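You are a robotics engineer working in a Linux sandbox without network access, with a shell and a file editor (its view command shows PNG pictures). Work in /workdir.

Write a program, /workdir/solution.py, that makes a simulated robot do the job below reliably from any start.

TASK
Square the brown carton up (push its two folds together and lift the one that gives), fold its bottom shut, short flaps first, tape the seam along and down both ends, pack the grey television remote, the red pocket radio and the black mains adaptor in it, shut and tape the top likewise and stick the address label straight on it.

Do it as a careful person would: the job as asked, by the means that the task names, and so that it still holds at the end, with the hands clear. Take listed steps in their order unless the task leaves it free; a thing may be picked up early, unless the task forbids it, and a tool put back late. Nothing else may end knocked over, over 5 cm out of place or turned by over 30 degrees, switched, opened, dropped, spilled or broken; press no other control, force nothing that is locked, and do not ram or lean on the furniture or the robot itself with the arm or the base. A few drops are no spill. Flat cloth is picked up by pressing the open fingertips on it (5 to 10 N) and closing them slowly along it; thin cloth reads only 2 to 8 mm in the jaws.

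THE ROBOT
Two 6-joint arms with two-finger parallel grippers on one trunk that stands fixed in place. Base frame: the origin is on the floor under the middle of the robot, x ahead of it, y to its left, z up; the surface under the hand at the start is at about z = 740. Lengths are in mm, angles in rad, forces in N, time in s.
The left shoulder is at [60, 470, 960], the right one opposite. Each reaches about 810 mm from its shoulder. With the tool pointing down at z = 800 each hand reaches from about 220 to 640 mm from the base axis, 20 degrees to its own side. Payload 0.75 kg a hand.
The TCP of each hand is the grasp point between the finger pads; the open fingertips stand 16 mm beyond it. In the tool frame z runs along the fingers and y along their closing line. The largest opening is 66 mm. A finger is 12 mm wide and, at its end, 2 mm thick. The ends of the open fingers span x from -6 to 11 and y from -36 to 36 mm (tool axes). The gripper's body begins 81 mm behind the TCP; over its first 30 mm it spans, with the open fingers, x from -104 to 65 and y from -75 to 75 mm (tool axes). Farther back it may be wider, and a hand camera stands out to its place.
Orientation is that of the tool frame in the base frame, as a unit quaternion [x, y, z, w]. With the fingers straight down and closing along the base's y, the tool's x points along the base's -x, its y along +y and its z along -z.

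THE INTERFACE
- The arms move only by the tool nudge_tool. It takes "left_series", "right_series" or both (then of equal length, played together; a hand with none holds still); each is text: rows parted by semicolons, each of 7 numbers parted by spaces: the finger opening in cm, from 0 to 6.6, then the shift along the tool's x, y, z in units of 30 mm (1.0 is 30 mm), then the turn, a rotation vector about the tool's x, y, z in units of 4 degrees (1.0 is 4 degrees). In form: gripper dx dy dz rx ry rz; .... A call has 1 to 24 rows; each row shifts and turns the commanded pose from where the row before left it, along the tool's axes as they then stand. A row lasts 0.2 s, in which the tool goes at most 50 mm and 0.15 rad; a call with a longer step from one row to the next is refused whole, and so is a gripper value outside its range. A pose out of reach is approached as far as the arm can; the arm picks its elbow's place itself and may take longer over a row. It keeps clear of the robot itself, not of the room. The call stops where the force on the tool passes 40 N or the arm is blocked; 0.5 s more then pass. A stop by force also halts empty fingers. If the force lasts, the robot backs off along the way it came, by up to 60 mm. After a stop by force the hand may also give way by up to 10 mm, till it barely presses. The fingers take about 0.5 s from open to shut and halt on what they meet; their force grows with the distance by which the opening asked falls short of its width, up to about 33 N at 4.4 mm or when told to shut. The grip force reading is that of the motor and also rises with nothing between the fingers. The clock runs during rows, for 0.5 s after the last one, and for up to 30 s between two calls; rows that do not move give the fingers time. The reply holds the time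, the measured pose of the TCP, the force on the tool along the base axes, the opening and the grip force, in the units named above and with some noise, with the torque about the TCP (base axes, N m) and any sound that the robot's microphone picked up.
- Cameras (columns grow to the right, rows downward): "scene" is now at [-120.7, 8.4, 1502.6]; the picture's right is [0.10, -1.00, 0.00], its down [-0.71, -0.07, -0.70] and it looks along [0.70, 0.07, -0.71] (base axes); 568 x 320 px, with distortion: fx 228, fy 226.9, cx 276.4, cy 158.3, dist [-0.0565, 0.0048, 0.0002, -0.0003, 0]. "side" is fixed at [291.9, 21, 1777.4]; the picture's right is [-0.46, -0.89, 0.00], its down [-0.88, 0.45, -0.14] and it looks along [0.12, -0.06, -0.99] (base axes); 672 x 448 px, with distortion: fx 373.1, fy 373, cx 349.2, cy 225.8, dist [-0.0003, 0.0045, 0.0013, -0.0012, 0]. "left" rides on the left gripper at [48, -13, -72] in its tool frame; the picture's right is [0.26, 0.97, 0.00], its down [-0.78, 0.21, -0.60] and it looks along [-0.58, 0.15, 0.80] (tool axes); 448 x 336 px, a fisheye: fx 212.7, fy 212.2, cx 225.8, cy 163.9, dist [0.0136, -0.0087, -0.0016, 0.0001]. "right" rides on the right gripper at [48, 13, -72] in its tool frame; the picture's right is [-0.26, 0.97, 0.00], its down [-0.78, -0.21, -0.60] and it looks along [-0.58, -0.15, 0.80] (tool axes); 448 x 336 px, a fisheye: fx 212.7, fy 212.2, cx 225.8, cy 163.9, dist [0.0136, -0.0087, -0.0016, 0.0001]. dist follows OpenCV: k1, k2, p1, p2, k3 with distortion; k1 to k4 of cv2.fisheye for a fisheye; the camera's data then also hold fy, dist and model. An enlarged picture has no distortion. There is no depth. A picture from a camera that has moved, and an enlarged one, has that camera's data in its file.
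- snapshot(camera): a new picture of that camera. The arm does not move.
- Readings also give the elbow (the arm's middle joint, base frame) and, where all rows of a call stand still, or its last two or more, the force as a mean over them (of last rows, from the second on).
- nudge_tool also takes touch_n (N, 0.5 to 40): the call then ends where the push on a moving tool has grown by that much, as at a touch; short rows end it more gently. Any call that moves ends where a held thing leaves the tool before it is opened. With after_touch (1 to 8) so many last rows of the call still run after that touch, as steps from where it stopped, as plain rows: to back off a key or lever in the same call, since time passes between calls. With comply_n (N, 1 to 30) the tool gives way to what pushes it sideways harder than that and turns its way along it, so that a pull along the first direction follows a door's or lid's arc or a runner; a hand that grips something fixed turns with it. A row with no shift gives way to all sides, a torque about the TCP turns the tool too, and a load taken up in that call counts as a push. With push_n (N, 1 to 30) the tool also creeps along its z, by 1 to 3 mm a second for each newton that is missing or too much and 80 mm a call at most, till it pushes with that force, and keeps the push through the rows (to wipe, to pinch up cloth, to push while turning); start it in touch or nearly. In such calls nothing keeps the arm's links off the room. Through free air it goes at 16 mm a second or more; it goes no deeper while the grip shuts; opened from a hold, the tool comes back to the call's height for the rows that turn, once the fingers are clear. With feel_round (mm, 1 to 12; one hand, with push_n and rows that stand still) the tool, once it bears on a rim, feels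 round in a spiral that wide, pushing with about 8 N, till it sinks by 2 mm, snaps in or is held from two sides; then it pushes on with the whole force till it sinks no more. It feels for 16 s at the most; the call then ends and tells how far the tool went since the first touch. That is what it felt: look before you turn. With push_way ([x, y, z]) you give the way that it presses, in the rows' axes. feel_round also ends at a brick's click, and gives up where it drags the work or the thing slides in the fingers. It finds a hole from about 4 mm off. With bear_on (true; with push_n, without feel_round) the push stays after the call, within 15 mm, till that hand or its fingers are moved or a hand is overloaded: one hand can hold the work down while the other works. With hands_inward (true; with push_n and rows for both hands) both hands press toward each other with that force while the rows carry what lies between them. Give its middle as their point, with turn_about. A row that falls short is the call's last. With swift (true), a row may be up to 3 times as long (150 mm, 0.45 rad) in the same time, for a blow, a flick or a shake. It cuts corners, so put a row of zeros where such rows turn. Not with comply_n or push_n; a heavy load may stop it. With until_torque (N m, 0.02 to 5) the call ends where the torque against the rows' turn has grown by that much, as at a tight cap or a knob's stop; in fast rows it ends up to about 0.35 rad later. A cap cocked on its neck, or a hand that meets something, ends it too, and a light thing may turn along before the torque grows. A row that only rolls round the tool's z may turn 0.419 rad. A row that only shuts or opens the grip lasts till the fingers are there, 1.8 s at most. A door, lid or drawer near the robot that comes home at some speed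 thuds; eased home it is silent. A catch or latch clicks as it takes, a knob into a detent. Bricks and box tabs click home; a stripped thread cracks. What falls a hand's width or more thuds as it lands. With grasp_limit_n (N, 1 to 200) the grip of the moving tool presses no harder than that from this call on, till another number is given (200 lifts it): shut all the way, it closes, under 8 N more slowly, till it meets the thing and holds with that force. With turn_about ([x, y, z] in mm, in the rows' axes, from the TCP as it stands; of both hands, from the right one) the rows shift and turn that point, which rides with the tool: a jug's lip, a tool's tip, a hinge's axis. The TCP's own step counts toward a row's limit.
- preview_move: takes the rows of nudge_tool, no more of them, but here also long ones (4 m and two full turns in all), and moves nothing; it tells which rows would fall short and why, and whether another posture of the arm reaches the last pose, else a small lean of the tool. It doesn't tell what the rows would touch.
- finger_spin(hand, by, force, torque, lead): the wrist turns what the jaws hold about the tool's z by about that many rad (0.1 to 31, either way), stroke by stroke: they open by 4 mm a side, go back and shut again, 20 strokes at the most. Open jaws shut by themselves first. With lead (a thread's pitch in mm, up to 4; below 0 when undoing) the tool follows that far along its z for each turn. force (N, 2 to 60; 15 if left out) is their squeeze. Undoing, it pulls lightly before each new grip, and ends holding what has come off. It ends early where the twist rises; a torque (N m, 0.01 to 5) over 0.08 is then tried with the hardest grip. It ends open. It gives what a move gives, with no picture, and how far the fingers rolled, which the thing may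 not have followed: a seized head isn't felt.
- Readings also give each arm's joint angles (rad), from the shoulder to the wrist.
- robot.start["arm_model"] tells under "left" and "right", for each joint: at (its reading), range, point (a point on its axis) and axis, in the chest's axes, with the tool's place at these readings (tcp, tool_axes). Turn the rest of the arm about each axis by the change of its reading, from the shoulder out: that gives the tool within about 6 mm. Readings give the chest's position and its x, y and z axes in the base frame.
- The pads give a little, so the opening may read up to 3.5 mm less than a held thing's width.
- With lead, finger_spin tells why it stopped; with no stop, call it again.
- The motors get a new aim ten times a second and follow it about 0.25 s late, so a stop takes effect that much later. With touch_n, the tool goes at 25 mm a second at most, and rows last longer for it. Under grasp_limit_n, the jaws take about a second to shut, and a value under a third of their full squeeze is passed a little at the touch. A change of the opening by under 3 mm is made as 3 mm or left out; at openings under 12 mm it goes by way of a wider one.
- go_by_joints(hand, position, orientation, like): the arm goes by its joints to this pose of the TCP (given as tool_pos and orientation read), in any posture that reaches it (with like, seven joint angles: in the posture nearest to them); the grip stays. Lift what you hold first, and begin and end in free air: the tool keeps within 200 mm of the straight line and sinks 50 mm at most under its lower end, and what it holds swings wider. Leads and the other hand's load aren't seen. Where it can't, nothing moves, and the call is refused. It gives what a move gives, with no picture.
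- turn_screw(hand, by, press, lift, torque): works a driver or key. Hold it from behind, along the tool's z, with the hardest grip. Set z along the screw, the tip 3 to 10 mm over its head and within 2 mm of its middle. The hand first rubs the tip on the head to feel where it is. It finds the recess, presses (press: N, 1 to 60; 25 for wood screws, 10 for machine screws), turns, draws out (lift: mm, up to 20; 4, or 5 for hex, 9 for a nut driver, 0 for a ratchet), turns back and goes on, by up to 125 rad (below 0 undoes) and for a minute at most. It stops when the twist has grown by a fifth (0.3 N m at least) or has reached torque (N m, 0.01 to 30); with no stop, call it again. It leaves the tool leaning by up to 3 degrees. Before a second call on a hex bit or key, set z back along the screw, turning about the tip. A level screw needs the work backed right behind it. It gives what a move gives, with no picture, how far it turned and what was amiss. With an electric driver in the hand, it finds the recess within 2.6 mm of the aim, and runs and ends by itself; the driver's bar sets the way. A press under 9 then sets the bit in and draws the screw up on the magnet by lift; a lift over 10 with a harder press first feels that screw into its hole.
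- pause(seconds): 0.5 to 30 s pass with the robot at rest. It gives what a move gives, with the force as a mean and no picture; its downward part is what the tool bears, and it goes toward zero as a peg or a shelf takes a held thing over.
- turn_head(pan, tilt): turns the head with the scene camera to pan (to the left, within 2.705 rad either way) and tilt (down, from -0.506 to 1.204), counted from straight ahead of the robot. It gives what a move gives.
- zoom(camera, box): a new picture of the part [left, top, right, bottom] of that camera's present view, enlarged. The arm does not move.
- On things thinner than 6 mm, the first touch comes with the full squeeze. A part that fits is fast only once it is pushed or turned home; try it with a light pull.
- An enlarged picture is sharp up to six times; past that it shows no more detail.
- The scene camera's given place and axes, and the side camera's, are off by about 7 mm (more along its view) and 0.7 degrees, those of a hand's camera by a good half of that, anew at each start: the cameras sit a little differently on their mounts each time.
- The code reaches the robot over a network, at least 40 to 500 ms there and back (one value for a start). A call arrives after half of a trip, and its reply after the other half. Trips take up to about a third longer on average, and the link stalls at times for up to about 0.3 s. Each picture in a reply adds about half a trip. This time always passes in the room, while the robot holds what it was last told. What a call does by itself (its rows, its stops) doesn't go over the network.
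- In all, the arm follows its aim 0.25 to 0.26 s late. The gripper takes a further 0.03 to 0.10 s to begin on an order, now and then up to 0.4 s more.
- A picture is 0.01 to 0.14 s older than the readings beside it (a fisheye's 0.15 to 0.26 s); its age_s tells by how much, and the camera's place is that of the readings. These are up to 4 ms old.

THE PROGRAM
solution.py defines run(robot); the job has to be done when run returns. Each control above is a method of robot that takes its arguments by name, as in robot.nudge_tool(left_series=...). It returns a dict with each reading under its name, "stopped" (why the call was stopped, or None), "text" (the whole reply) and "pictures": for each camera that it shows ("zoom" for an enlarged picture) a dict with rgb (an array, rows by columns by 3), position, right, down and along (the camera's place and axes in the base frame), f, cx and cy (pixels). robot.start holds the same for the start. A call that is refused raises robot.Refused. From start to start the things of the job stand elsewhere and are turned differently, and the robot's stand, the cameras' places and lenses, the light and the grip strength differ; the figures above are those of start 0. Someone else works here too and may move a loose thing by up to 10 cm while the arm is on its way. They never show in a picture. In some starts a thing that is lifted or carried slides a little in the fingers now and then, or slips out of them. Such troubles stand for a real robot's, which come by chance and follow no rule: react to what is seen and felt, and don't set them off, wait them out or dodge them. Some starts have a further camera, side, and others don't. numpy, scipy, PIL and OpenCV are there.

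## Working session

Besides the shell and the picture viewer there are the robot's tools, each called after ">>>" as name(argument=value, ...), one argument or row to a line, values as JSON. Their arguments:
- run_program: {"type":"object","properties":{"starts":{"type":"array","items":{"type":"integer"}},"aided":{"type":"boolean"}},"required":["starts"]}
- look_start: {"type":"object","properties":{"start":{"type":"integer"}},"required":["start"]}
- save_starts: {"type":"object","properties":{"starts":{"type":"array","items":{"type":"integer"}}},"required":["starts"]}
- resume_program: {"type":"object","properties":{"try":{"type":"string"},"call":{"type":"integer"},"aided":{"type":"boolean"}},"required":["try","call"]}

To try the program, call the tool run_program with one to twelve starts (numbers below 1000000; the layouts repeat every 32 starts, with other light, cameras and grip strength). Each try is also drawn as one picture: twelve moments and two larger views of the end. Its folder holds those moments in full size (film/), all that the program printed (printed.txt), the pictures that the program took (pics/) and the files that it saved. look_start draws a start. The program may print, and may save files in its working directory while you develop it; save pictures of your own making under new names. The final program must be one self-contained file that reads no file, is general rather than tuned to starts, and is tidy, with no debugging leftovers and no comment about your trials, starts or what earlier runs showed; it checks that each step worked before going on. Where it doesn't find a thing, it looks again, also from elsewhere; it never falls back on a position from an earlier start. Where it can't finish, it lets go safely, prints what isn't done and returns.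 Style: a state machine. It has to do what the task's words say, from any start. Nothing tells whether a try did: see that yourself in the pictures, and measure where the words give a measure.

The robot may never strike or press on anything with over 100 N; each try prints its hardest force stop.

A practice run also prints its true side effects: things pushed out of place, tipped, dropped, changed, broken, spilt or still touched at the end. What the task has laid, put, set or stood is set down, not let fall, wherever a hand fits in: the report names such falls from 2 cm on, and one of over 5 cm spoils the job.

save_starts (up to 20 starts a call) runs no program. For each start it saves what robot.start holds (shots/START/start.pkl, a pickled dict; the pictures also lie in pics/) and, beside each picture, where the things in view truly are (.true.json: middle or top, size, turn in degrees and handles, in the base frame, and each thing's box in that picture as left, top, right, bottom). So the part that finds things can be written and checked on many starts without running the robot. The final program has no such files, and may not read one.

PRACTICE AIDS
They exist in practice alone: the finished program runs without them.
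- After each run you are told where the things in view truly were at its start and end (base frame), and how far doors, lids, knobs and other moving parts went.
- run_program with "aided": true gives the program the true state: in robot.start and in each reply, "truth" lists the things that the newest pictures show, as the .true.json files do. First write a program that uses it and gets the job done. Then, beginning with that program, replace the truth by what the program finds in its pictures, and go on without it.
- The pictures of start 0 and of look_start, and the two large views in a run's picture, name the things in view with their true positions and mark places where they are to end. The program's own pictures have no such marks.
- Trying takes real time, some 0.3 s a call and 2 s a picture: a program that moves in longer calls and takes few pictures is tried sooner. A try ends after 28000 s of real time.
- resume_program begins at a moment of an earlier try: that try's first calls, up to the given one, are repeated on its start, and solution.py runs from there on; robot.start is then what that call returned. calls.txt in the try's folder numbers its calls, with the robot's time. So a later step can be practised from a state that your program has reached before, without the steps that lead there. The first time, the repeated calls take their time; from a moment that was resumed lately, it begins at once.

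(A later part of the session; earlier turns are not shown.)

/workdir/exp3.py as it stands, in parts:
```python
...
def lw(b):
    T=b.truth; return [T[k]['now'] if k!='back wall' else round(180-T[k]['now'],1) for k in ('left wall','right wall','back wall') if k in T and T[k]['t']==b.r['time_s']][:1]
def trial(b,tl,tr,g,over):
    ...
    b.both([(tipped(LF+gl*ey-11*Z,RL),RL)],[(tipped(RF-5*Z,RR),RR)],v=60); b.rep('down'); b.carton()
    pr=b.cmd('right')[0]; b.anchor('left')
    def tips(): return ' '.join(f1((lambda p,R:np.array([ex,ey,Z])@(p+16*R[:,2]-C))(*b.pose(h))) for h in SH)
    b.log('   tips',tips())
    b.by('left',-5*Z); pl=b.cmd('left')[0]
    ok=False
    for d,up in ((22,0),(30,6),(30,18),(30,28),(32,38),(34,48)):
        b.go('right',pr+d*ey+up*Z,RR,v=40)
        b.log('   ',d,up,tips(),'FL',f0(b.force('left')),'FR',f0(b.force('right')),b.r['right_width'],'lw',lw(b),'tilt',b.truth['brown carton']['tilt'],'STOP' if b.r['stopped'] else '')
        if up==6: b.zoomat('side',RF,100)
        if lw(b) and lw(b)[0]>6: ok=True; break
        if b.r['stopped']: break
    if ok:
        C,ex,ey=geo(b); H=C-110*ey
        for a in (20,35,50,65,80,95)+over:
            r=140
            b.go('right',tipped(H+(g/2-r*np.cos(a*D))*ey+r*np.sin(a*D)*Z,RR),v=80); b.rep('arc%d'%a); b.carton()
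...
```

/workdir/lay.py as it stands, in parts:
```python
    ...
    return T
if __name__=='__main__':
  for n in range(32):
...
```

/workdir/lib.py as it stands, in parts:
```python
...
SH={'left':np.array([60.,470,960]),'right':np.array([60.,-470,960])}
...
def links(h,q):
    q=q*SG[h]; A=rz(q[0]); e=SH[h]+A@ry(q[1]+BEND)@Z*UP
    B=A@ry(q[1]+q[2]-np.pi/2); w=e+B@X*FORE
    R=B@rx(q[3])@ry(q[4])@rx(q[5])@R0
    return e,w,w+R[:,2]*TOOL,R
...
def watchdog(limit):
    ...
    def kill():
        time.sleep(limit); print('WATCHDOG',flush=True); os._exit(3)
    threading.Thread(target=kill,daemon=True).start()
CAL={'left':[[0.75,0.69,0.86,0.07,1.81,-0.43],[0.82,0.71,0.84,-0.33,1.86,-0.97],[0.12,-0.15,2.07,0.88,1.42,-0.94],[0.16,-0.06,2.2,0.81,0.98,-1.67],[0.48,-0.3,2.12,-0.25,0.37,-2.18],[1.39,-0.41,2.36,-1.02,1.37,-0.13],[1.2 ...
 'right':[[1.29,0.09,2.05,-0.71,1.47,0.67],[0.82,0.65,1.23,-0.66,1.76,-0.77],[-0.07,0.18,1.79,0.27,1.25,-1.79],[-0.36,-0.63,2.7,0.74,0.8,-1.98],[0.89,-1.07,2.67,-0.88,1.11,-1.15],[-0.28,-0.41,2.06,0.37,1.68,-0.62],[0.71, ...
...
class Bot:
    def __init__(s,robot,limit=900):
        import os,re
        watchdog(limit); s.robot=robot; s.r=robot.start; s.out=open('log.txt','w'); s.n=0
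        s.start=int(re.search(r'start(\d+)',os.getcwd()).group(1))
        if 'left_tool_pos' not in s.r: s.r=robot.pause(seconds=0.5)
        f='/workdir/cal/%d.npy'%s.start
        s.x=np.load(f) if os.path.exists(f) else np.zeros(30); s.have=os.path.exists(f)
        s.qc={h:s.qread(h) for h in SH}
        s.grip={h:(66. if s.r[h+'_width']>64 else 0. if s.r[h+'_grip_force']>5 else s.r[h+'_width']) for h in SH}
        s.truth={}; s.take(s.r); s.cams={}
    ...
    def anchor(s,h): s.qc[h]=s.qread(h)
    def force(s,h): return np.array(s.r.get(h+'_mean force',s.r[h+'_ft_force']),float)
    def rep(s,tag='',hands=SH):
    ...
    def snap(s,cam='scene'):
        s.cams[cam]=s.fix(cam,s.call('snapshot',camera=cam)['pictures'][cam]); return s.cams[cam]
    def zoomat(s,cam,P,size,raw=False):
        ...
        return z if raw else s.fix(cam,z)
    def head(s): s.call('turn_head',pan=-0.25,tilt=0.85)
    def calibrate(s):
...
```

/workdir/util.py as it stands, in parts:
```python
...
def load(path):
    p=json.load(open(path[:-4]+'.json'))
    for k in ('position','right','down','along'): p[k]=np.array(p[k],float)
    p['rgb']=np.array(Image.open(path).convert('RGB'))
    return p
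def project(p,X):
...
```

```bash
cd /workdir; for s in 0 22 13; do echo == $s; grep -vE '^\[|^cal' runs/013_start$s/log.txt | cut -c1-170; done
```

```text
== 0
TRIAL 14 14 16
#6 down | L p[376 45 758] e[1 1 14] r[-0 -0 -0] F[-10 14 18] w40.9/3 | R p[379 -342 759] e[4 2 8] r[1 -1 -0] F[3 -1 7] w15.8/0
    C[375 -80 746] yaw -90.0 tilt 2 in[335 -83 822] bbf=0 btf=0 bw=178 fbf=0 ftf=0 lbf=0 ltf=0 lw=2
   tips [0.6 120.8 2.7] [4.6 -257.8 3.1]
    22 0 [3.1 122.9 2.1] [3.6 -245.8 3.9] FL [0 4 4] FR [-12 -14 5] 17.2 lw [2.0] tilt 2 
    30 6 [4.1 124.9 1.9] [3.2 -243.2 4.9] FL [1 4 5] FR [-8 -17 -3] 17.8 lw [2.2] tilt 2 
    30 18 [4.3 125.1 1.8] [0.4 -243.3 9.8] FL [2 4 4] FR [-2 -14 -11] 17.6 lw [3.7] tilt 2 
    30 28 [4.3 125.1 1.8] [-0.0 -242.7 20.0] FL [1 4 4] FR [-2 -13 -11] 17.5 lw [7.7] tilt 2 
#13 arc20 | L p[379 49 757] e[4 4 -0] r[0 -0 0] F[2 4 4] w40.0/0 | R p[375 -324 801] e[1 -10 -3] r[-0 1 -1] F[-2 -10 -10] w17.1/4
    C[377 -75 750] yaw -91.0 tilt 1 in[338 -73 827] bbf=0 btf=0 bw=167.7 fbf=0 ftf=0 lbf=0 ltf=0 lw=12.3
#14 arc35 | L p[379 49 757] e[4 4 -0] r[0 -0 1] F[6 -0 4] w40.0/1 | R p[377 -308 835] e[3 -11 -1] r[-0 1 -1] F[-3 -12 -6] w17.1/4
    C[378 -75 746] yaw -91.0 tilt 2 in[338 -77 822] bbf=0 btf=0 bw=148.1 fbf=0 ftf=0.3 lbf=0 ltf=0 lw=32
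#15 arc50 | L p[380 49 757] e[5 4 -0] r[0 -0 1] F[6 -0 3] w40.0/0 | R p[378 -285 866] e[4 -12 3] r[-0 -0 -1] F[-3 -12 -2] w17.4/4
    C[378 -75 746] yaw -91.0 tilt 2 in[339 -77 822] bbf=0 btf=0 bw=132.9 fbf=0 ftf=0.3 lbf=0 ltf=0 lw=47.1
#17 arc65 | L p[380 50 758] e[5 5 0] r[0 -0 1] F[4 2 5] w40.3/0 | R p[380 -255 890] e[4 -13 7] r[-0 -1 -1] F[-9 -16 -1] w17.4/4
    C[379 -76 746] yaw -91.0 tilt 2 in[339 -78 823] bbf=0 btf=0 bw=118.4 fbf=0 ftf=0.3 lbf=0 ltf=0 lw=61.6
#18 arc80 | L p[391 58 758] e[16 13 0] r[0 -1 1] F[-4 4 2] w42.7/0 | R p[388 -241 895] e[0 0 0] r[0 0 0] F[7 3 2] w20.7/0 STOP stopped in row 3 (right hand): the force on
    C[389 -67 744] yaw -92.0 tilt 1 in[350 -64 821] bbf=0 btf=0 bw=120.3 fbf=0 ftf=0.6 lbf=0 ltf=0 lw=59.7
#19 arc95 | L p[407 73 759] e[32 28 1] r[1 -1 1] F[0 3 2] w42.6/0 | R p[397 -230 889] e[0 0 0] r[0 0 0] F[14 5 2] w17.5/6 STOP stopped in row 5 (right hand): the force on
    C[403 -52 742] yaw -93.0 tilt 0 in[364 -50 818] bbf=0 btf=0 bw=121.1 fbf=0.1 ftf=0.6 lbf=0 ltf=0 lw=58.9
    C[404 -52 743] yaw -90.0 tilt 1 in[364 -51 819] bbf=0 btf=-0.4 bw=153.2 fbf=1.3 ftf=0.6 lbf=0 ltf=-1.2 lw=26.8 rbf=0 rtf=0.1
    C[404 -52 743] yaw -90.0 tilt 1 in[363 -51 819] bbf=0 btf=-0.4 bw=153.2 fbf=1.3 ftf=0.6 lbf=0 ltf=-1.2 lw=26.8 rbf=0 rtf=0.1
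    C[404 -52 743] yaw -90.0 tilt 1 in[363 -52 819] bbf=0 bw=153.2 fbf=1.3 ftf=0.6 lbf=0 ltf=-1.2 lw=26.8 rbf=0 rtf=0.1
    C[404 -52 743] yaw -90.0 tilt 1 in[363 -52 819] bbf=0 bw=153.2 fbf=1.3 ftf=0.6 lbf=0 ltf=-1.2 lw=26.8 rbf=0 rtf=0.1
    C[404 -52 743] yaw -90.0 tilt 1 in[363 -52 819] bbf=0 btf=-0.4 bw=153.2 fbf=1.3 ftf=0.6 lbf=0 ltf=-1.2 lw=26.8 rbf=0 rtf=0.1
== 22
TRIAL 16 14 16
#6 down | L p[419 -31 758] e[3 -0 14] r[-0 -0 -0] F[-5 9 11] w40.5/2 | R p[441 -416 760] e[5 3 10] r[1 -1 0] F[-5 -3 18] w15.6/0
    C[422 -154 746] yaw -87.0 tilt 2 in[382 -159 822] bbf=0 btf=0 bw=178 lbf=0 ltf=0 lw=2 rbf=0 rtf=0 rw=2
   tips [3.2 119.5 3.0] [5.5 -257.4 4.8]
    22 0 [4.1 120.1 1.9] [7.8 -251.0 5.3] FL [-11 16 17] FR [-1 -18 22] 14.3 lw [2.0] tilt 2 
    30 6 [4.0 119.6 2.3] [7.7 -245.2 5.7] FL [-12 17 18] FR [1 -16 8] 18.3 lw [2.0] tilt 2 
    30 18 [3.8 119.4 2.4] [3.1 -245.3 5.3] FL [-11 18 19] FR [11 -15 -8] 18.3 lw [2.0] tilt 2 
    30 28 [3.8 119.4 2.4] [1.6 -245.4 13.2] FL [-11 17 18] FR [14 -15 -10] 18.7 lw [4.5] tilt 2 
    32 38 [3.8 119.4 2.4] [-0.4 -244.6 22.7] FL [-10 17 18] FR [7 -17 -9] 18.7 lw [8.5] tilt 2 
#14 arc20 | L p[419 -31 758] e[1 -0 4] r[-0 0 -0] F[-10 16 19] w41.4/4 | R p[430 -401 794] e[2 -11 -9] r[-0 1 -1] F[14 -10 -9] w18.3/6
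    C[422 -151 746] yaw -89.0 tilt 2 in[383 -154 822] bbf=0 btf=0 bw=165.1 lbf=0 ltf=0 lw=14.9 rbf=0.1 rtf=0.1 rw=14.9
#15 arc35 | L p[419 -31 758] e[1 -0 4] r[-0 0 -0] F[-8 15 18] w41.4/3 | R p[428 -389 828] e[0 -17 -8] r[-1 0 -1] F[-1 -16 -3] w18.0/5
    C[421 -152 745] yaw -90.0 tilt 2 in[381 -154 822] bbf=0 btf=0 bw=151.5 fbf=0 lbf=0 ltf=0 lw=28.5 rbf=0.1 rtf=0.1 rw=28.5
#16 arc50 | L p[419 -31 758] e[1 -0 4] r[-0 0 -0] F[-8 14 17] w41.1/3 | R p[432 -368 860] e[4 -20 -3] r[-1 -0 -1] F[-4 -18 4] w18.0/6
    C[422 -152 746] yaw -89.0 tilt 2 in[383 -155 822] bbf=0 btf=0 bw=136.7 fbf=0 lbf=0 ltf=0 lw=43.3 rbf=0.1 rtf=0.1 rw=43.3
#18 arc65 | L p[420 -31 758] e[1 -0 5] r[-0 -0 -0] F[-7 14 16] w40.9/3 | R p[434 -334 889] e[7 -17 7] r[-0 -1 -1] F[-8 -18 14] w18.0/6
    C[423 -152 746] yaw -89.0 tilt 2 in[384 -156 823] bbf=0 btf=0 bw=119.1 fbf=0 lbf=0 ltf=0 lw=61 rbf=0.1 rtf=0.1 rw=61
#19 arc80 | L p[422 -30 759] e[4 1 5] r[-1 0 0] F[-11 21 17] w39.8/0 | R p[439 -323 894] e[13 -41 1] r[-2 -1 -2] F[-12 -36 3] w17.8/5
    C[427 -152 746] yaw -88.0 tilt 2 in[388 -157 823] bbf=0 btf=0 bw=114.8 fbf=0 lbf=0 ltf=0 lw=65.2 rbf=0.1 rtf=0.1 rw=65.2
#20 arc95 | L p[421 -31 759] e[3 -0 5] r[-1 0 0] F[9 -10 2] w39.4/0 | R p[443 -324 894] e[0 0 0] r[0 0 0] F[10 1 2] w18.5/1 STOP stopped in row 2 (right hand): the force 
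    C[428 -151 742] yaw -87.0 tilt 0 in[389 -153 819] bbf=0 btf=0 bw=117.6 fbf=0 lbf=0 ltf=0 lw=62.4 rbf=0.1 rtf=0.1 rw=62.4
#22 arc110 | L p[437 -19 758] e[18 12 4] r[-0 -0 1] F[2 0 3] w40.3/1 | R p[452 -311 895] e[0 0 0] r[0 0 0] F[12 2 2] w18.7/3 STOP stopped in row 7 (right hand): the force
    C[441 -140 742] yaw -88.0 tilt 0 in[401 -141 818] bbf=0 btf=0 bw=116.9 fbf=0 lbf=0 ltf=0 lw=63.1 rbf=0.1 rtf=0.1 rw=63.1
#23 arc125 | L p[447 -10 759] e[29 21 5] r[0 -1 0] F[6 -2 4] w40.3/0 | R p[457 -300 894] e[0 0 0] r[0 0 0] F[8 3 -1] w28.6/1 STOP stopped in row 6 (right hand): the force
    C[450 -131 742] yaw -89.0 tilt 0 in[410 -131 819] bbf=0 btf=0 bw=118.7 fbf=0.1 lbf=0 ltf=0 lw=61.3 rbf=0.1 rtf=0.1 rw=61.3
    C[449 -131 742] yaw -90.0 tilt 0 in[409 -131 818] bbf=0 btf=0 bw=159 fbf=0.1 lbf=0 ltf=0 lw=21 rbf=0.1 rtf=0.1 rw=21
    C[449 -131 742] yaw -90.0 tilt 0 in[409 -131 818] btf=0 bw=159 fbf=0.1 ftf=0.4 lbf=0 ltf=0 lw=21 rbf=0.1 rtf=0.1 rw=21
    C[449 -131 742] yaw -90.0 tilt 0 in[409 -131 818] bw=159 fbf=0.1 ftf=0.4 lbf=0 ltf=0 lw=21 rbf=0.1 rtf=0.1 rw=21
    C[449 -131 742] yaw -90.0 tilt 0 in[409 -131 818] bw=159 fbf=0.1 ftf=0.4 lbf=0 ltf=0 lw=21 rbf=0.1 rtf=0.1 rw=21
    C[449 -131 742] yaw -90.0 tilt 0 in[409 -131 818] bw=159 fbf=0.1 ftf=0.4 lbf=0 ltf=0 lw=21 rbf=0.1 rtf=0.1 rw=21
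== 13
TRIAL 22 14 16
#6 down | L p[382 -6 759] e[3 -1 15] r[-0 0 -0] F[-16 21 18] w39.0/0 | R p[397 -390 765] e[5 4 14] r[1 -1 0] F[-11 -4 30] w15.6/0
    C[384 -130 746] yaw -88.0 tilt 2 in[344 -134 822] bbf=0 btf=0 bw=178 fbf=0 ftf=0 lbf=0 ltf=0 lw=2 rbf=0.1
   tips [2.9 118.8 3.7] [4.9 -256.1 9.5]
    22 0 [4.7 117.9 4.5] [8.9 -244.2 9.6] FL [-13 21 23] FR [-12 -15 27] 16.9 lw [2.0] tilt 2 
    30 6 [4.7 117.9 4.5] [8.7 -243.6 10.0] FL [-13 23 26] FR [-5 -21 16] 18.0 lw [2.0] tilt 2 
    30 18 [4.7 117.3 4.2] [0.0 -227.4 11.0] FL [-12 20 22] FR [1 -0 -6] 15.9 lw [2.0] tilt 2 
    30 28 [5.9 116.2 5.0] [-1.7 -226.5 15.9] FL [-11 18 21] FR [7 1 -9] 15.9 lw [2.0] tilt 2 
    32 38 [5.4 115.9 5.0] [-1.8 -225.3 27.1] FL [-10 17 21] FR [6 1 -9] 15.9 lw [2.0] tilt 2 
    34 48 [5.4 115.9 5.0] [-3.5 -224.8 36.5] FL [-10 17 21] FR [-0 0 -10] 15.9 lw [2.0] tilt 2 
TRIAL 14 14 16
#20 down | L p[394 -12 759] e[0 0 0] r[0 0 0] F[9 -10 3] w40.7/2 | R p[398 -394 765] e[0 0 0] r[0 0 0] F[2 0 6] w15.8/0 STOP stopped in row 6 (left hand): the force on th
    C[394 -134 746] yaw -90.0 tilt 2 in[355 -137 822] bbf=0 btf=0 bw=178 fbf=0 ftf=0 lbf=0 ltf=0 lw=2 rbf=0.2
   tips [1.2 118.9 3.0] [5.7 -254.8 9.6]
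    22 0 [1.5 118.6 3.1] [5.0 -235.3 12.3] FL [3 -2 9] FR [-12 -2 3] 15.9 lw [2.0] tilt 1 
    30 6 [0.8 117.6 3.2] [1.9 -226.5 13.1] FL [2 -2 8] FR [-8 -3 -2] 15.9 lw [2.0] tilt 1 
    30 18 [3.1 117.1 3.3] [-0.9 -226.1 19.0] FL [2 -2 4] FR [-1 -1 -10] 15.9 lw [2.0] tilt 1 
    30 28 [3.4 116.7 3.4] [-1.5 -226.7 27.8] FL [2 -2 5] FR [-1 -0 -9] 15.9 lw [2.0] tilt 1 
    32 38 [3.4 116.7 3.4] [-1.9 -224.4 37.4] FL [2 -1 4] FR [-4 -0 -10] 15.9 lw [2.0] tilt 1 
    34 48 [3.4 116.7 3.4] [-1.1 -222.8 47.6] FL [2 -1 4] FR [-2 -1 -9] 15.9 lw [2.0] tilt 1 
```

```bash
cd /workdir; cat > fr.py <<'E'
from lib import *
import pickle,glob
rows=[]
for f in sorted(glob.glob('runs/*/views.pkl')):
    V=pickle.load(open(f,'rb'))
    if len(V)!=17: continue
    E=[]
    for i,(h,q,p) in enumerate(V[:14]):
        k=i//2
        if k==0: continue
        c=np.array(CAL[h][k]); d=c-np.array(CAL[h][k-1]); E.append(np.r_[h=='left',(q-c)*1000,np.sign(d)*np.minimum(1,abs(d)/.05),c])
    rows.append(E)
A=np.array(rows); print(A.shape)
np.set_printoptions(linewidth=200,precision=1,suppress=True)
m=A.mean(0); sd=A.std(0)
for a,b in zip(m,sd):
    h='left' if a[0] else 'right'; e,w,p,R=links(h,a[13:])
    print(int(a[0]),a[1:7],b[1:7],a[7:13],'reach %.0f %.0f'%(np.hypot(*(w-SH[h])[:2]),np.hypot(*(w-e)[:2])))
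E
python3 fr.py
```

```text
(9, 12, 19)
1 [-3.  -8.  -0.   5.1 -0.   0.9] [1.6 4.4 5.1 2.8 3.9 2.6] [ 1.   0.4 -0.4 -1.   1.  -1. ] reach 541 300
0 [ 3.7 -9.7  4.9  1.3 -2.3  2.9] [2.2 4.2 5.4 3.1 1.9 2.5] [-1.  1. -1.  1.  1. -1.] reach 515 286
1 [ -7.   15.4  -4.2   4.8  11.4 -10.7] [2.7 4.1 3.5 2.  2.6 2.2] [-1.  -1.   1.   1.  -1.   0.6] reach 296 282
0 [-0.2 25.6 -3.8  9.3  2.2 -5.3] [2.3 5.1 4.  1.6 2.8 2.3] [-1. -1.  1.  1. -1. -1.] reach 389 276
1 [ -7.1 -11.3  -4.   14.1   9.7  -8.1] [2.6 1.8 2.7 2.6 2.4 2.9] [ 0.8  1.   1.  -1.  -1.  -1. ] reach 295 253
0 [ -5.6  11.9  -3.2  18.1  10.7 -17.4] [5.8 4.  2.2 4.5 2.9 6.9] [-1. -1.  1.  1. -1. -1.] reach 135 263
1 [ -7.2  12.3   9.3  25.    0.1 -17.4] [ 4.9  2.7  2.9 19.7  3.2 18.4] [ 1. -1. -1. -1. -1. -1.] reach 259 291
0 [ 6.7 -6.3 12.2 -0.2  2.   8.2] [9.1 4.6 3.6 4.1 9.8 7.4] [ 1.  -1.  -0.6 -1.   1.   1. ] reach 66 300
1 [ 3.2  6.3 -1.7 -3.1  0.3  5.8] [2.9 2.6 2.9 2.7 2.6 5.8] [ 1. -1.  1. -1.  1.  1.] reach 214 279
0 [-16.1  -8.1  11.1   8.4   1.1 -21.6] [5.7 2.3 3.1 2.  2.8 6.7] [-1.  1. -1.  1.  1.  1.] reach 235 299
1 [  4.9 -13.1   6.1  -8.3   5.1   1.3] [2.6 2.7 2.2 3.8 1.9 5.9] [-1.  1. -1.  1. -1.  1.] reach 357 276
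0 [ -2.8 -11.   -6.6   1.3   4.   -9.8] [ 2.8  1.9  3.  14.4  4.8 14. ] [ 1.   0.4  1.   1.  -1.   1. ] reach 191 249
```

```bash
mkdir -p /workdir/src /workdir/state; cd /workdir; cat > src/a_base.py <<'E'
"""Squares, folds, tapes, packs, closes and labels a carton with two arms. Lengths in mm, base frame."""
import cv2
import numpy as np
from scipy.spatial.transform import Rotation

# ---------------------------------------------------------------- geometry

DEG = np.pi / 180
X, Y, Z = np.eye(3)
TABLE = 740.0
HANDS = ('left', 'right')


class Trouble(Exception):
    """A step did not work out."""


def unit(v):
    return np.asarray(v, float) / np.linalg.norm(v)


def sind(a):
    return np.sin(a * DEG)


def cosd(a):
    return np.cos(a * DEG)


def rot(axis, degrees):
    return Rotation.from_rotvec(unit(axis) * degrees * DEG).as_matrix()


def heading(degrees):
    return np.array([cosd(degrees), sind(degrees), 0.0])


def azimuth(v):
    return np.arctan2(v[1], v[0]) / DEG


def wrap(a, period=360):
    return (a + period / 2) % period - period / 2


def at_height(p, z):
    return np.array([p[0], p[1], z], float)


def frame(z, y):
    """Tool axes with the fingers along z, closing as nearly as possible along y."""
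    z = unit(z)
    y = unit(y - z * (y @ z))
    return np.stack([np.cross(y, z), y, z], 1)


def leaning(towards, tilt, closing):
    """Tool axes with the fingers down, their tips leading by tilt degrees in a level direction."""
    return frame(-Z * cosd(tilt) + towards * sind(tilt), closing)


def by_tip(tip, axes):
    """The tool pose that puts the fingertips' end at a point."""
    return tip - 16 * axes[:, 2], axes


# ---------------------------------------------------------------- kinematics

UPPER, FORE, TOOL, BEND = 305.9, 300.0, 200.0, 0.1974
LIMITS = np.array([[-3.05, 3.05], [-1.81, 1.22], [0.035, 3.10], [-3.05, 3.05], [-1.83, 2.19], [-3.05, 3.05]])
SHOULDER = {'left': np.array([60.0, 470, 960]), 'right': np.array([60.0, -470, 960])}
SENSE = {'left': np.array([-1.0, 1, 1, -1, 1, -1]), 'right': np.ones(6)}
FLANGE = np.array([[0.0, 0, 1], [0, 1, 0], [-1, 0, 0]])
PARK = {'left': np.array([0.25, -0.3, 1.85, 0, 1.55, 0.25]), 'right': np.array([-0.25, -0.3, 1.85, 0, 1.55, -0.25])}


def rx(a):
    c, s = np.cos(a), np.sin(a)
    return np.array([[1, 0, 0], [0, c, -s], [0, s, c]])


def ry(a):
    c, s = np.cos(a), np.sin(a)
    return np.array([[c, 0, s], [0, 1, 0], [-s, 0, c]])


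def rz(a):
    c, s = np.cos(a), np.sin(a)
    return np.array([[c, -s, 0], [s, c, 0], [0, 0, 1]])


def links(hand, q):
    """Elbow, wrist, tool point and tool axes at these joint angles."""
    q = q * SENSE[hand]
    waist = rz(q[0])
    elbow = SHOULDER[hand] + waist @ ry(q[1] + BEND) @ Z * UPPER
    fore = waist @ ry(q[1] + q[2] - np.pi / 2)
    wrist = elbow + fore @ X * FORE
    axes = fore @ rx(q[3]) @ ry(q[4]) @ rx(q[5]) @ FLANGE
    return elbow, wrist, wrist + axes[:, 2] * TOOL, axes


def forward(hand, q):
    return links(hand, q)[2:]


def postures(hand, p, axes, spare=2.0):
    """All joint angles that reach a tool pose with some stretch to spare."""
    w = p - axes[:, 2] * TOOL - SHOULDER[hand]
    d = np.linalg.norm(w)
    if not 40 < d < UPPER + FORE - spare:
        return []
    q0 = np.arctan2(w[1], w[0])
    q1 = np.arctan2(np.hypot(w[0], w[1]), w[2]) - np.arccos((UPPER**2 + d * d - FORE**2) / (2 * UPPER * d)) - BEND
    q2 = np.pi - np.arccos((UPPER**2 + FORE**2 - d * d) / (2 * UPPER * FORE)) + BEND
    m = (rz(q0) @ ry(q1 + q2 - np.pi / 2)).T @ axes @ FLANGE.T
    found = [np.array([q0, q1, q2, np.arctan2(s * m[1, 0], -s * m[2, 0]), s * np.arccos(np.clip(m[0, 0], -1, 1)),
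                       np.arctan2(s * m[0, 1], s * m[0, 2])]) * SENSE[hand] for s in (1, -1)]
    return [q for q in found if np.all(q > LIMITS[:, 0]) and np.all(q < LIMITS[:, 1])]


def solve(hand, p, axes, near=None):
    found = postures(hand, p, axes)
    if not found:
        raise Trouble('the %s hand does not reach %s' % (hand, np.round(p)))
    return min(found, key=lambda q: abs(q[3]) if near is None else abs(q - near).sum())


def straight(hand, q, goals, speed=150, spin=40):
    """Joint angles, one set a row, along straight lines through the goal poses."""
    p, axes = forward(hand, q)
    path = []
    for goal, goal_axes in goals:
        turn = Rotation.from_matrix(axes.T @ goal_axes).as_rotvec()
        rows = max(1, int(np.ceil(5 * max(np.linalg.norm(goal - p) / speed, np.linalg.norm(turn) / DEG / spin) - 1e-6)))
        for k in np.arange(1, rows + 1) / rows:
            step = solve(hand, p + (goal - p) * k, axes @ Rotation.from_rotvec(turn * k).as_matrix(), q)
            if abs(step - q).max() > 1.3:
                raise Trouble('the %s wrist cannot follow to %s' % (hand, np.round(goal)))
            q = step
            path.append(q)
        p, axes = goal, goal_axes
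    return path


def swing(start, end):
    rows = max(2, int(np.ceil((abs(end - start) / [0.09, 0.09, 0.11, 0.15, 0.13, 0.15]).max())))
    return [start + (end - start) * k / rows for k in range(1, rows + 1)]


# ---------------------------------------------------------------- arms

class Arms:
    """Moves the arms in true coordinates, given the joints' offsets.

    aim is where a hand is meant to be, sent is what its motors were told: the two differ by the offsets and by a
    bias that makes up for the joints' friction.
    """

    def __init__(self, robot):
        self.robot = robot
        self.reply = robot.start
        self.offset = {h: np.zeros(6) for h in HANDS}
        self.sent = {h: self.read(h) for h in HANDS}
        self.aim = dict(self.sent)
        self.opening = {h: 66.0 for h in HANDS}

    def call(self, control, **arguments):
        try:
            reply = getattr(self.robot, control)(**arguments)
        except self.robot.Refused as refusal:
            raise Trouble('%s was refused: %s' % (control, refusal))
        if 'left_tool_pos' in reply:
            self.reply = reply
        return reply

    def read(self, hand):
        return np.delete(np.array(self.reply[hand + '_joint angles'], float), 2)

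    def joints(self, hand):
        return self.read(hand) + self.offset[hand]

    def pose(self, hand):
        return forward(hand, self.joints(hand))

    def tip(self, hand):
        p, axes = self.pose(hand)
        return p + 16 * axes[:, 2]

    def target(self, hand):
        return forward(hand, self.aim[hand])

    def width(self, hand):
        return self.reply[hand + '_width']

    def play(self, paths, grips=None, hold_bias=False, **options):
        """Runs joint paths together. The bias fades out on the way unless it is to be held. False after a stop."""
        rows = max(map(len, paths.values()))
        told = {}
        for h, path in paths.items():
            bias = self.sent[h] + self.offset[h] - self.aim[h]
            keep = np.ones(rows) if hold_bias in (True, h) else np.linspace(1, 0, min(rows, 4) + 1)[1:]
            told[h] = [self.sent[h]] + [path[min(i, len(path) - 1)] - self.offset[h] + bias * keep[min(i, len(keep) - 1)]
                                        for i in range(rows)]
        self.opening.update(grips or {})
        steps = []
        for i in range(rows):
            parts = 1
            for h, q in told.items():
                (p0, a0), (p1, a1) = forward(h, q[i]), forward(h, q[i + 1])
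                parts = max(parts, int(np.ceil(max(np.linalg.norm(p1 - p0) / 44, abs(q[i + 1] - q[i]).max() / 0.2,
                                                   Rotation.from_matrix(a0.T @ a1).magnitude() / 0.135))))
            steps += [{h: q[i] + (q[i + 1] - q[i]) * k / parts for h, q in told.items()} for k in range(1, parts + 1)]
        for first in range(0, len(steps), 24):
            batch = steps[first:first + 24]
            series = {h + '_series': self.series(h, [step[h] for step in batch]) for h in paths}
            if self.call('nudge_tool', **series, **options)['stopped']:
                for h in paths:
                    self.sent[h], self.aim[h] = self.read(h), self.joints(h)
                return False
            self.sent.update(batch[-1])
        self.aim.update({h: path[-1] for h, path in paths.items()})
        return True

    def series(self, hand, path):
        p, axes = forward(hand, self.sent[hand])
        rows = []
        for q in path:
            p1, axes1 = forward(hand, q)
            step = np.r_[axes.T @ (p1 - p) / 30, Rotation.from_matrix(axes.T @ axes1).as_rotvec() / DEG / 4]
            rows.append('%.2f ' % (self.opening[hand] / 10) + ' '.join('%.5f' % v for v in step))
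            p, axes = p1, axes1
        return ';'.join(rows)

    def move(self, goals, grips=None, speed=150, spin=40, **options):
        """Straight lines through {hand: poses}. Lists of equal length keep in step."""
        legs = {h: [] for h in goals}
        for i in range(max(map(len, goals.values()))):
            leg = {h: straight(h, legs[h][-1] if legs[h] else self.aim[h], [g[min(i, len(g) - 1)]], speed, spin)
                   for h, g in goals.items()}
            rows = max(map(len, leg.values()))
            for h, path in leg.items():
                known = np.array([legs[h][-1] if legs[h] else self.aim[h]] + path)
                when = np.arange(1, rows + 1) / rows * len(path)
                legs[h] += list(np.stack([np.interp(when, np.arange(len(known)), column) for column in known.T], 1))
        return self.play(legs, grips, **options)

    def go(self, hand, *goals, grip=None, **options):
        return self.move({hand: goals}, None if grip is None else {hand: grip}, **options)

    def shift(self, hand, by, **options):
        p, axes = self.target(hand)
        return self.go(hand, (p + by, axes), **options)

    def fly(self, goals, grips=None):
        """Joint moves through free air to {hand: pose}."""
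        return self.play({h: swing(self.aim[h], solve(h, *pose)) for h, pose in goals.items()}, grips)

    def creep(self, goals, speed=50, **options):
        """Goes from where the hands really are to {hand: poses}, so that the lag so far is made up for."""
        for h in goals:
            self.aim[h] = self.joints(h)
        return self.move(goals, speed=speed, hold_bias=True, **options)

    def settle(self, *hands, within=2.0, tries=3):
        wanted = {h: self.target(h) for h in hands}
        for _ in range(tries):
            off = {h: [pose] for h, pose in wanted.items() if np.linalg.norm(self.pose(h)[0] - pose[0]) > within}
            if not off or not self.creep(off):
                return

    def grip(self, hand, opening, rows=3, **options):
        return self.play({hand: [self.aim[hand]] * rows}, {hand: opening}, hold_bias=True, **options)

    def park(self, *hands, grip=None):
        hands = hands or HANDS
        return self.play({h: swing(self.aim[h], PARK[h]) for h in hands}, None if grip is None else dict.fromkeys(hands, grip))
E
cat > dev.py <<'E'
"""Dev harness: loads src/*.py into one namespace, adds logging, truth and stage snapshots."""
import os,re,sys,glob,pickle,threading,time,traceback
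NS={'__name__':'job'}
for f in sorted(glob.glob('/workdir/src/*.py')): exec(compile(open(f).read(),f,'exec'),NS)
globals().update({k:v for k,v in NS.items() if not k.startswith('__')})
import util
def f0(v): return '['+' '.join('%.0f'%x for x in np.ravel(v))+']'
def f1(v): return '['+' '.join('%.1f'%x for x in np.ravel(v))+']'
def f2(v): return '['+' '.join('%.2f'%x for x in np.ravel(v))+']'
def watchdog(limit):
    def kill(): time.sleep(limit); print('WATCHDOG',flush=True); os._exit(3)
    threading.Thread(target=kill,daemon=True).start()
class Spy:
    """Wraps the robot: counts calls, keeps the truth, logs."""
    def __init__(s,robot,limit):
        watchdog(limit); s.r=robot; s.start=robot.start; s.Refused=robot.Refused; s.n=0; s.out=open('log.txt','w'); s.truth={}; s.t=robot.start.get('time_s',0)
        s.no=int(re.search(r'start(\d+)',os.getcwd()).group(1)); s.take(robot.start); s.cams={}; s.arms=None
    def log(s,*a): print(*a,file=s.out,flush=True)
    def take(s,r):
        s.t=r.get('time_s',s.t)
        for t in r.get('truth') or []: s.truth[t['name'].replace('brown carton ','')]=dict(t,t=s.t)
        return r
    def __getattr__(s,name):
        def f(**k):
            s.n+=1; r=s.take(getattr(s.r,name)(**k))
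            e=[l for l in r['text'].split('\n') if l.startswith('heard')]
            if r.get('stopped'): e.append('STOP '+str(r['stopped'])[:90])
            if e: s.log('     #%d '%s.n+' / '.join(e)[:200])
            return r
        return f
    def rep(s,tag,hands=('left','right'),box=True):
        a=s.arms; t='#%d %s'%(s.n,tag)
        for h in hands:
            p,R=a.pose(h); c,C=a.target(h)
            t+=' |%s%s e%s F%s w%.0f'%(h[0].upper(),f0(p+16*R[:,2]),f0(p-c),f0(a.reply[h+'_ft_force']),a.width(h))
        s.log(t+(s.box() if box else ''))
    def box(s):
        T=s.truth; t=' ||'; new=lambda n:n in T and T[n]['t']==s.t
        if new('brown carton'): c=T['brown carton']; t+=' C%s y%.0f t%s'%(f0(c['centre']),c['yaw'],c['tilt'])
        elif new('inside'): t+=' in%s y%.0f'%(f0(T['inside']['top']),T['inside']['yaw'])
        for n in ('left wall','right wall','back wall'):
            if new(n): t+=' sq%.0f'%(T[n]['now'] if n[0]!='b' else 180-T[n]['now']); break
        for n in sorted(T):
            if 'flap' in n and 'brown' not in n and new(n) and abs(T[n]['now'])>1.5: t+=' %s%.0f'%(''.join(w[0] for w in n.split()[:2]),T[n]['now'])
        return t
    def look(s,P,size,cam='side'):
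        if cam not in s.cams: s.cams[cam]=s.snapshot(camera=cam)['pictures'][cam]
        p=s.cams[cam]; uv=util.project(p,P)[0]; hw=size/2*p['f']/((np.asarray(P)-p['position'])@p['along'])
        H,W=p['rgb'].shape[:2]; hw=min(hw,W/2); hh=hw*H/W
        u=np.clip(uv[0],hw,W-hw); v=np.clip(uv[1],hh,H-hh)
        s.zoom(camera=cam,box=[max(0,int(u-hw)),max(0,int(v-hh)),min(W,int(u+hw)),min(H,int(v+hh))])
E
cat > exp4.py <<'E'
from dev import *
class J: pass
def setup(robot,limit=900,resume=None):
    S=Spy(robot,limit); A=S.arms=Arms(S); j=J()
    if resume:
        d=pickle.load(open('/workdir/state/%d_%s.pkl'%(S.no,resume),'rb'))
        A.__dict__.update(d['arms']); j.__dict__.update(d['job']); S.n=d['n']; S.truth=d['truth']; S.cams=d['cams']
        S.t=A.reply['time_s']
    else:
        x=np.load('/workdir/cal/%d.npy'%S.no); A.offset={'left':x[:6],'right':x[12:18]}
        A.aim={h:A.joints(h) for h in HANDS}
        A.call('turn_head',pan=-0.25,tilt=0.85); A.park(); A.call('snapshot',camera='scene'); S.look((400,-150,800),700)
    return S,A,j
def save(S,A,j,name):
    d=dict(arms={k:v for k,v in A.__dict__.items() if k!='robot'},job=j.__dict__,n=S.n,truth=S.truth,cams=S.cams)
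    pickle.dump(d,open('/workdir/state/%d_%s.pkl'%(S.no,name),'wb')); S.log('SAVED',name,os.path.basename(os.getcwd()),S.n)
def flat(S):
    c=S.truth['inside']; ex=heading(c['yaw']+90)
    return at_height(np.array(c['top'],float)+40*ex,TABLE),ex,np.cross(Z,ex)
def square(S,A,j,over):
    C,ex,ey=flat(S); LF=C+110*ey; RF=C-260*ey; H=C-110*ey
    RL=lambda t:leaning(-ey,t,ex); RR=leaning(ey,11,ey); g=21
    A.fly({'left':by_tip(LF+12*ey+60*Z,RL(14)),'right':by_tip(RF-2*ey+60*Z,RR)},{'left':40,'right':g})
    A.move({'left':[by_tip(LF+12*ey+12*Z,RL(14))],'right':[by_tip(RF-2*ey+22*Z,RR)]},speed=80); S.rep('near')
    A.creep({'left':[by_tip(LF+12*ey-2*Z,RL(14))],'right':[by_tip(RF-2*ey+1*Z,RR)]}); S.rep('down')
    for d,up in ((22,0),(30,8),(30,20),(30,30),(32,40)):
        A.go('right',by_tip(RF+d*ey+(up+1)*Z,RR),speed=50,hold_bias=True); S.rep('lift%d'%up)
    def arc(a):
        r=140; lateral=g/2 if a<70 else g/2+3
        return by_tip(H+(lateral-r*cosd(a))*ey+(r if a<70 else r+4)*sind(a)*Z,RR)
    lp=A.tip('left')
    for a,t in ((25,20),(40,28),(55,34),(68,35),(78,35)):
        A.move({'right':[arc(a)],'left':[by_tip(at_height(lp,TABLE+2+t*.1),RL(t))]},speed=90); S.rep('arc%d'%a)
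    S.look(C+100*Z,600)
    A.go('left',by_tip(lp+70*ey+60*Z,RL(35)),by_tip(lp+140*ey+160*Z,RL(35))); S.rep('leftoff')
    for o in over:
        for a in np.arange(90,o+1,10):
            A.go('right',arc(a),speed=90); S.rep('arc%d'%a,['right'])
        S.look(C+100*Z,600)
        A.go('right',*[arc(a) for a in np.arange(o,89,-10)],speed=90); S.rep('back',['right'])
        p,R=arc(90); A.go('right',(p-10*ey+40*Z,R)); S.rep('free',['right'])
        A.call('pause',seconds=3); S.rep('wait',['right'])
    A.shift('right',60*Z); A.park(); A.call('snapshot',camera='scene'); S.rep('parked',[])
def stand(S,A,j,B):
    c=S.truth['inside']; ex=heading(c['yaw']+90); C=at_height(np.array(c['top'],float)+40*ex,TABLE); ey=np.cross(Z,ex)
    yaw0=azimuth(ex); P0=C+121*ex
    P1=at_height(B,TABLE)+78*Y
    def pose(k,a,depth=32,back=0):
        T=rot(Z,yaw0+(-90-yaw0)*k)@rot(Y,a)
        g=P0+(P1-P0)*k+T@[-243+depth-back,0,155.3]
        return g,T@frame(rot(Y,15*(1-a/90))@X,Z if SIDE>0 else -Z)
    A.fly({'right':(lambda p,R:(p+120*Z,R))(*pose(0,0,back=70))},{'right':50}); S.log(f2(A.aim['right']))
    A.go('right',pose(0,0,back=70)); A.settle('right'); A.go('right',pose(0,0),speed=90,hold_bias=True); S.rep('in',['right'])
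    A.grip('right',0); S.rep('pinch',['right']); S.look(C+100*Z,600)
    for k,a in ((0,15),(.1,30),(.3,45),(.55,58),(.8,68),(1,76)):
        p,R=pose(k,a); A.go('right',(p+15*Z,R)); S.rep('tip%d'%a,['right'])
        if a in (30,58,76): S.look(C+100*Z,600)
    A.go('right',pose(1,83)); S.rep('83',['right']); A.creep({'right':[pose(1,90)]}); S.rep('90',['right']); S.log(f2(A.aim['right']))
    A.grip('right',40); A.shift('right',90*Z); S.rep('stood',['right']); A.park('right'); S.look(C+100*Z,600); S.rep('parked',[])
    S.log({k:v for k,v in S.truth.items() if k in('brown carton','inside','left wall','front bottom flap')})
SIDE=1
E
cat > k3.py <<'E'
from exp4 import *
for SIDE in (1,-1):
  for C,B in (((375,-80),(345,-60)),((422,-155),(380,-100))):
    C=at_height(C,740);P0=C+121*X;P1=at_height(B,740)+78*Y
    print(SIDE,C)
    for k,a in ((0,0),(.1,30),(.55,58),(1,76),(1,90)):
        T=rot(Z,-90*k)@rot(Y,a); g=P0+(P1-P0)*k+T@[-211,0,155.3]; R=T@frame(rot(Y,15*(1-a/90))@X,Z*SIDE)
        print('  ',f0(g),[f2(q) for q in postures('right',g,R)])
E
python3 k3.py; ls cal
```

```text
1 [375. -80. 740.]
   [285 -80 895] ['[1.49 0.55 1.93 -1.47 1.32 -2.25]', '[1.49 0.55 1.93 1.67 -1.32 0.89]']
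   [377 -54 980] ['[1.21 0.45 1.44 -0.93 1.21 -3.01]', '[1.21 0.45 1.44 2.21 -1.21 0.13]']
   [426 -41 1001] []
   [345 -82 982] ['[0.98 0.58 0.99 -0.11 1.74 -2.17]', '[0.98 0.58 0.99 3.03 -1.74 0.97]']
   [345 -137 951] ['[0.86 0.31 1.52 -0.00 1.31 -2.28]']
1 [ 422. -155.  740.]
   [332 -155 895] ['[1.33 0.42 2.21 -1.65 1.22 -2.10]', '[1.33 0.42 2.21 1.49 -1.22 1.04]']
   [423 -125 980] ['[1.05 0.31 1.66 -0.98 1.04 -3.03]', '[1.05 0.31 1.66 2.16 -1.04 0.11]']
   [466 -97 1001] []
   [380 -122 982] ['[0.88 0.53 1.07 -0.13 1.69 -2.27]', '[0.88 0.53 1.07 3.01 -1.69 0.88]']
   [380 -177 951] ['[0.74 0.29 1.54 -0.00 1.31 -2.40]']
-1 [375. -80. 740.]
   [285 -80 895] ['[1.49 0.55 1.93 -1.47 1.32 0.89]', '[1.49 0.55 1.93 1.67 -1.32 -2.25]']
   [377 -54 980] ['[1.21 0.45 1.44 -0.93 1.21 0.13]', '[1.21 0.45 1.44 2.21 -1.21 -3.01]']
   [426 -41 1001] []
   [345 -82 982] ['[0.98 0.58 0.99 -0.11 1.74 0.97]', '[0.98 0.58 0.99 3.03 -1.74 -2.17]']
   [345 -137 951] ['[0.86 0.31 1.52 -0.00 1.31 0.86]']
-1 [ 422. -155.  740.]
   [332 -155 895] ['[1.33 0.42 2.21 -1.65 1.22 1.04]', '[1.33 0.42 2.21 1.49 -1.22 -2.10]']
   [423 -125 980] ['[1.05 0.31 1.66 -0.98 1.04 0.11]', '[1.05 0.31 1.66 2.16 -1.04 -3.03]']
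   [466 -97 1001] ['[0.90 0.91 0.38 -0.49 1.91 0.04]']
   [380 -122 982] ['[0.88 0.53 1.07 -0.13 1.69 0.88]', '[0.88 0.53 1.07 3.01 -1.69 -2.27]']
   [380 -177 951] ['[0.74 0.29 1.54 -0.00 1.31 0.74]']
0.npy
1.npy
13.npy
19.npy
22.npy
26.npy
29.npy
4.npy
7.npy
```

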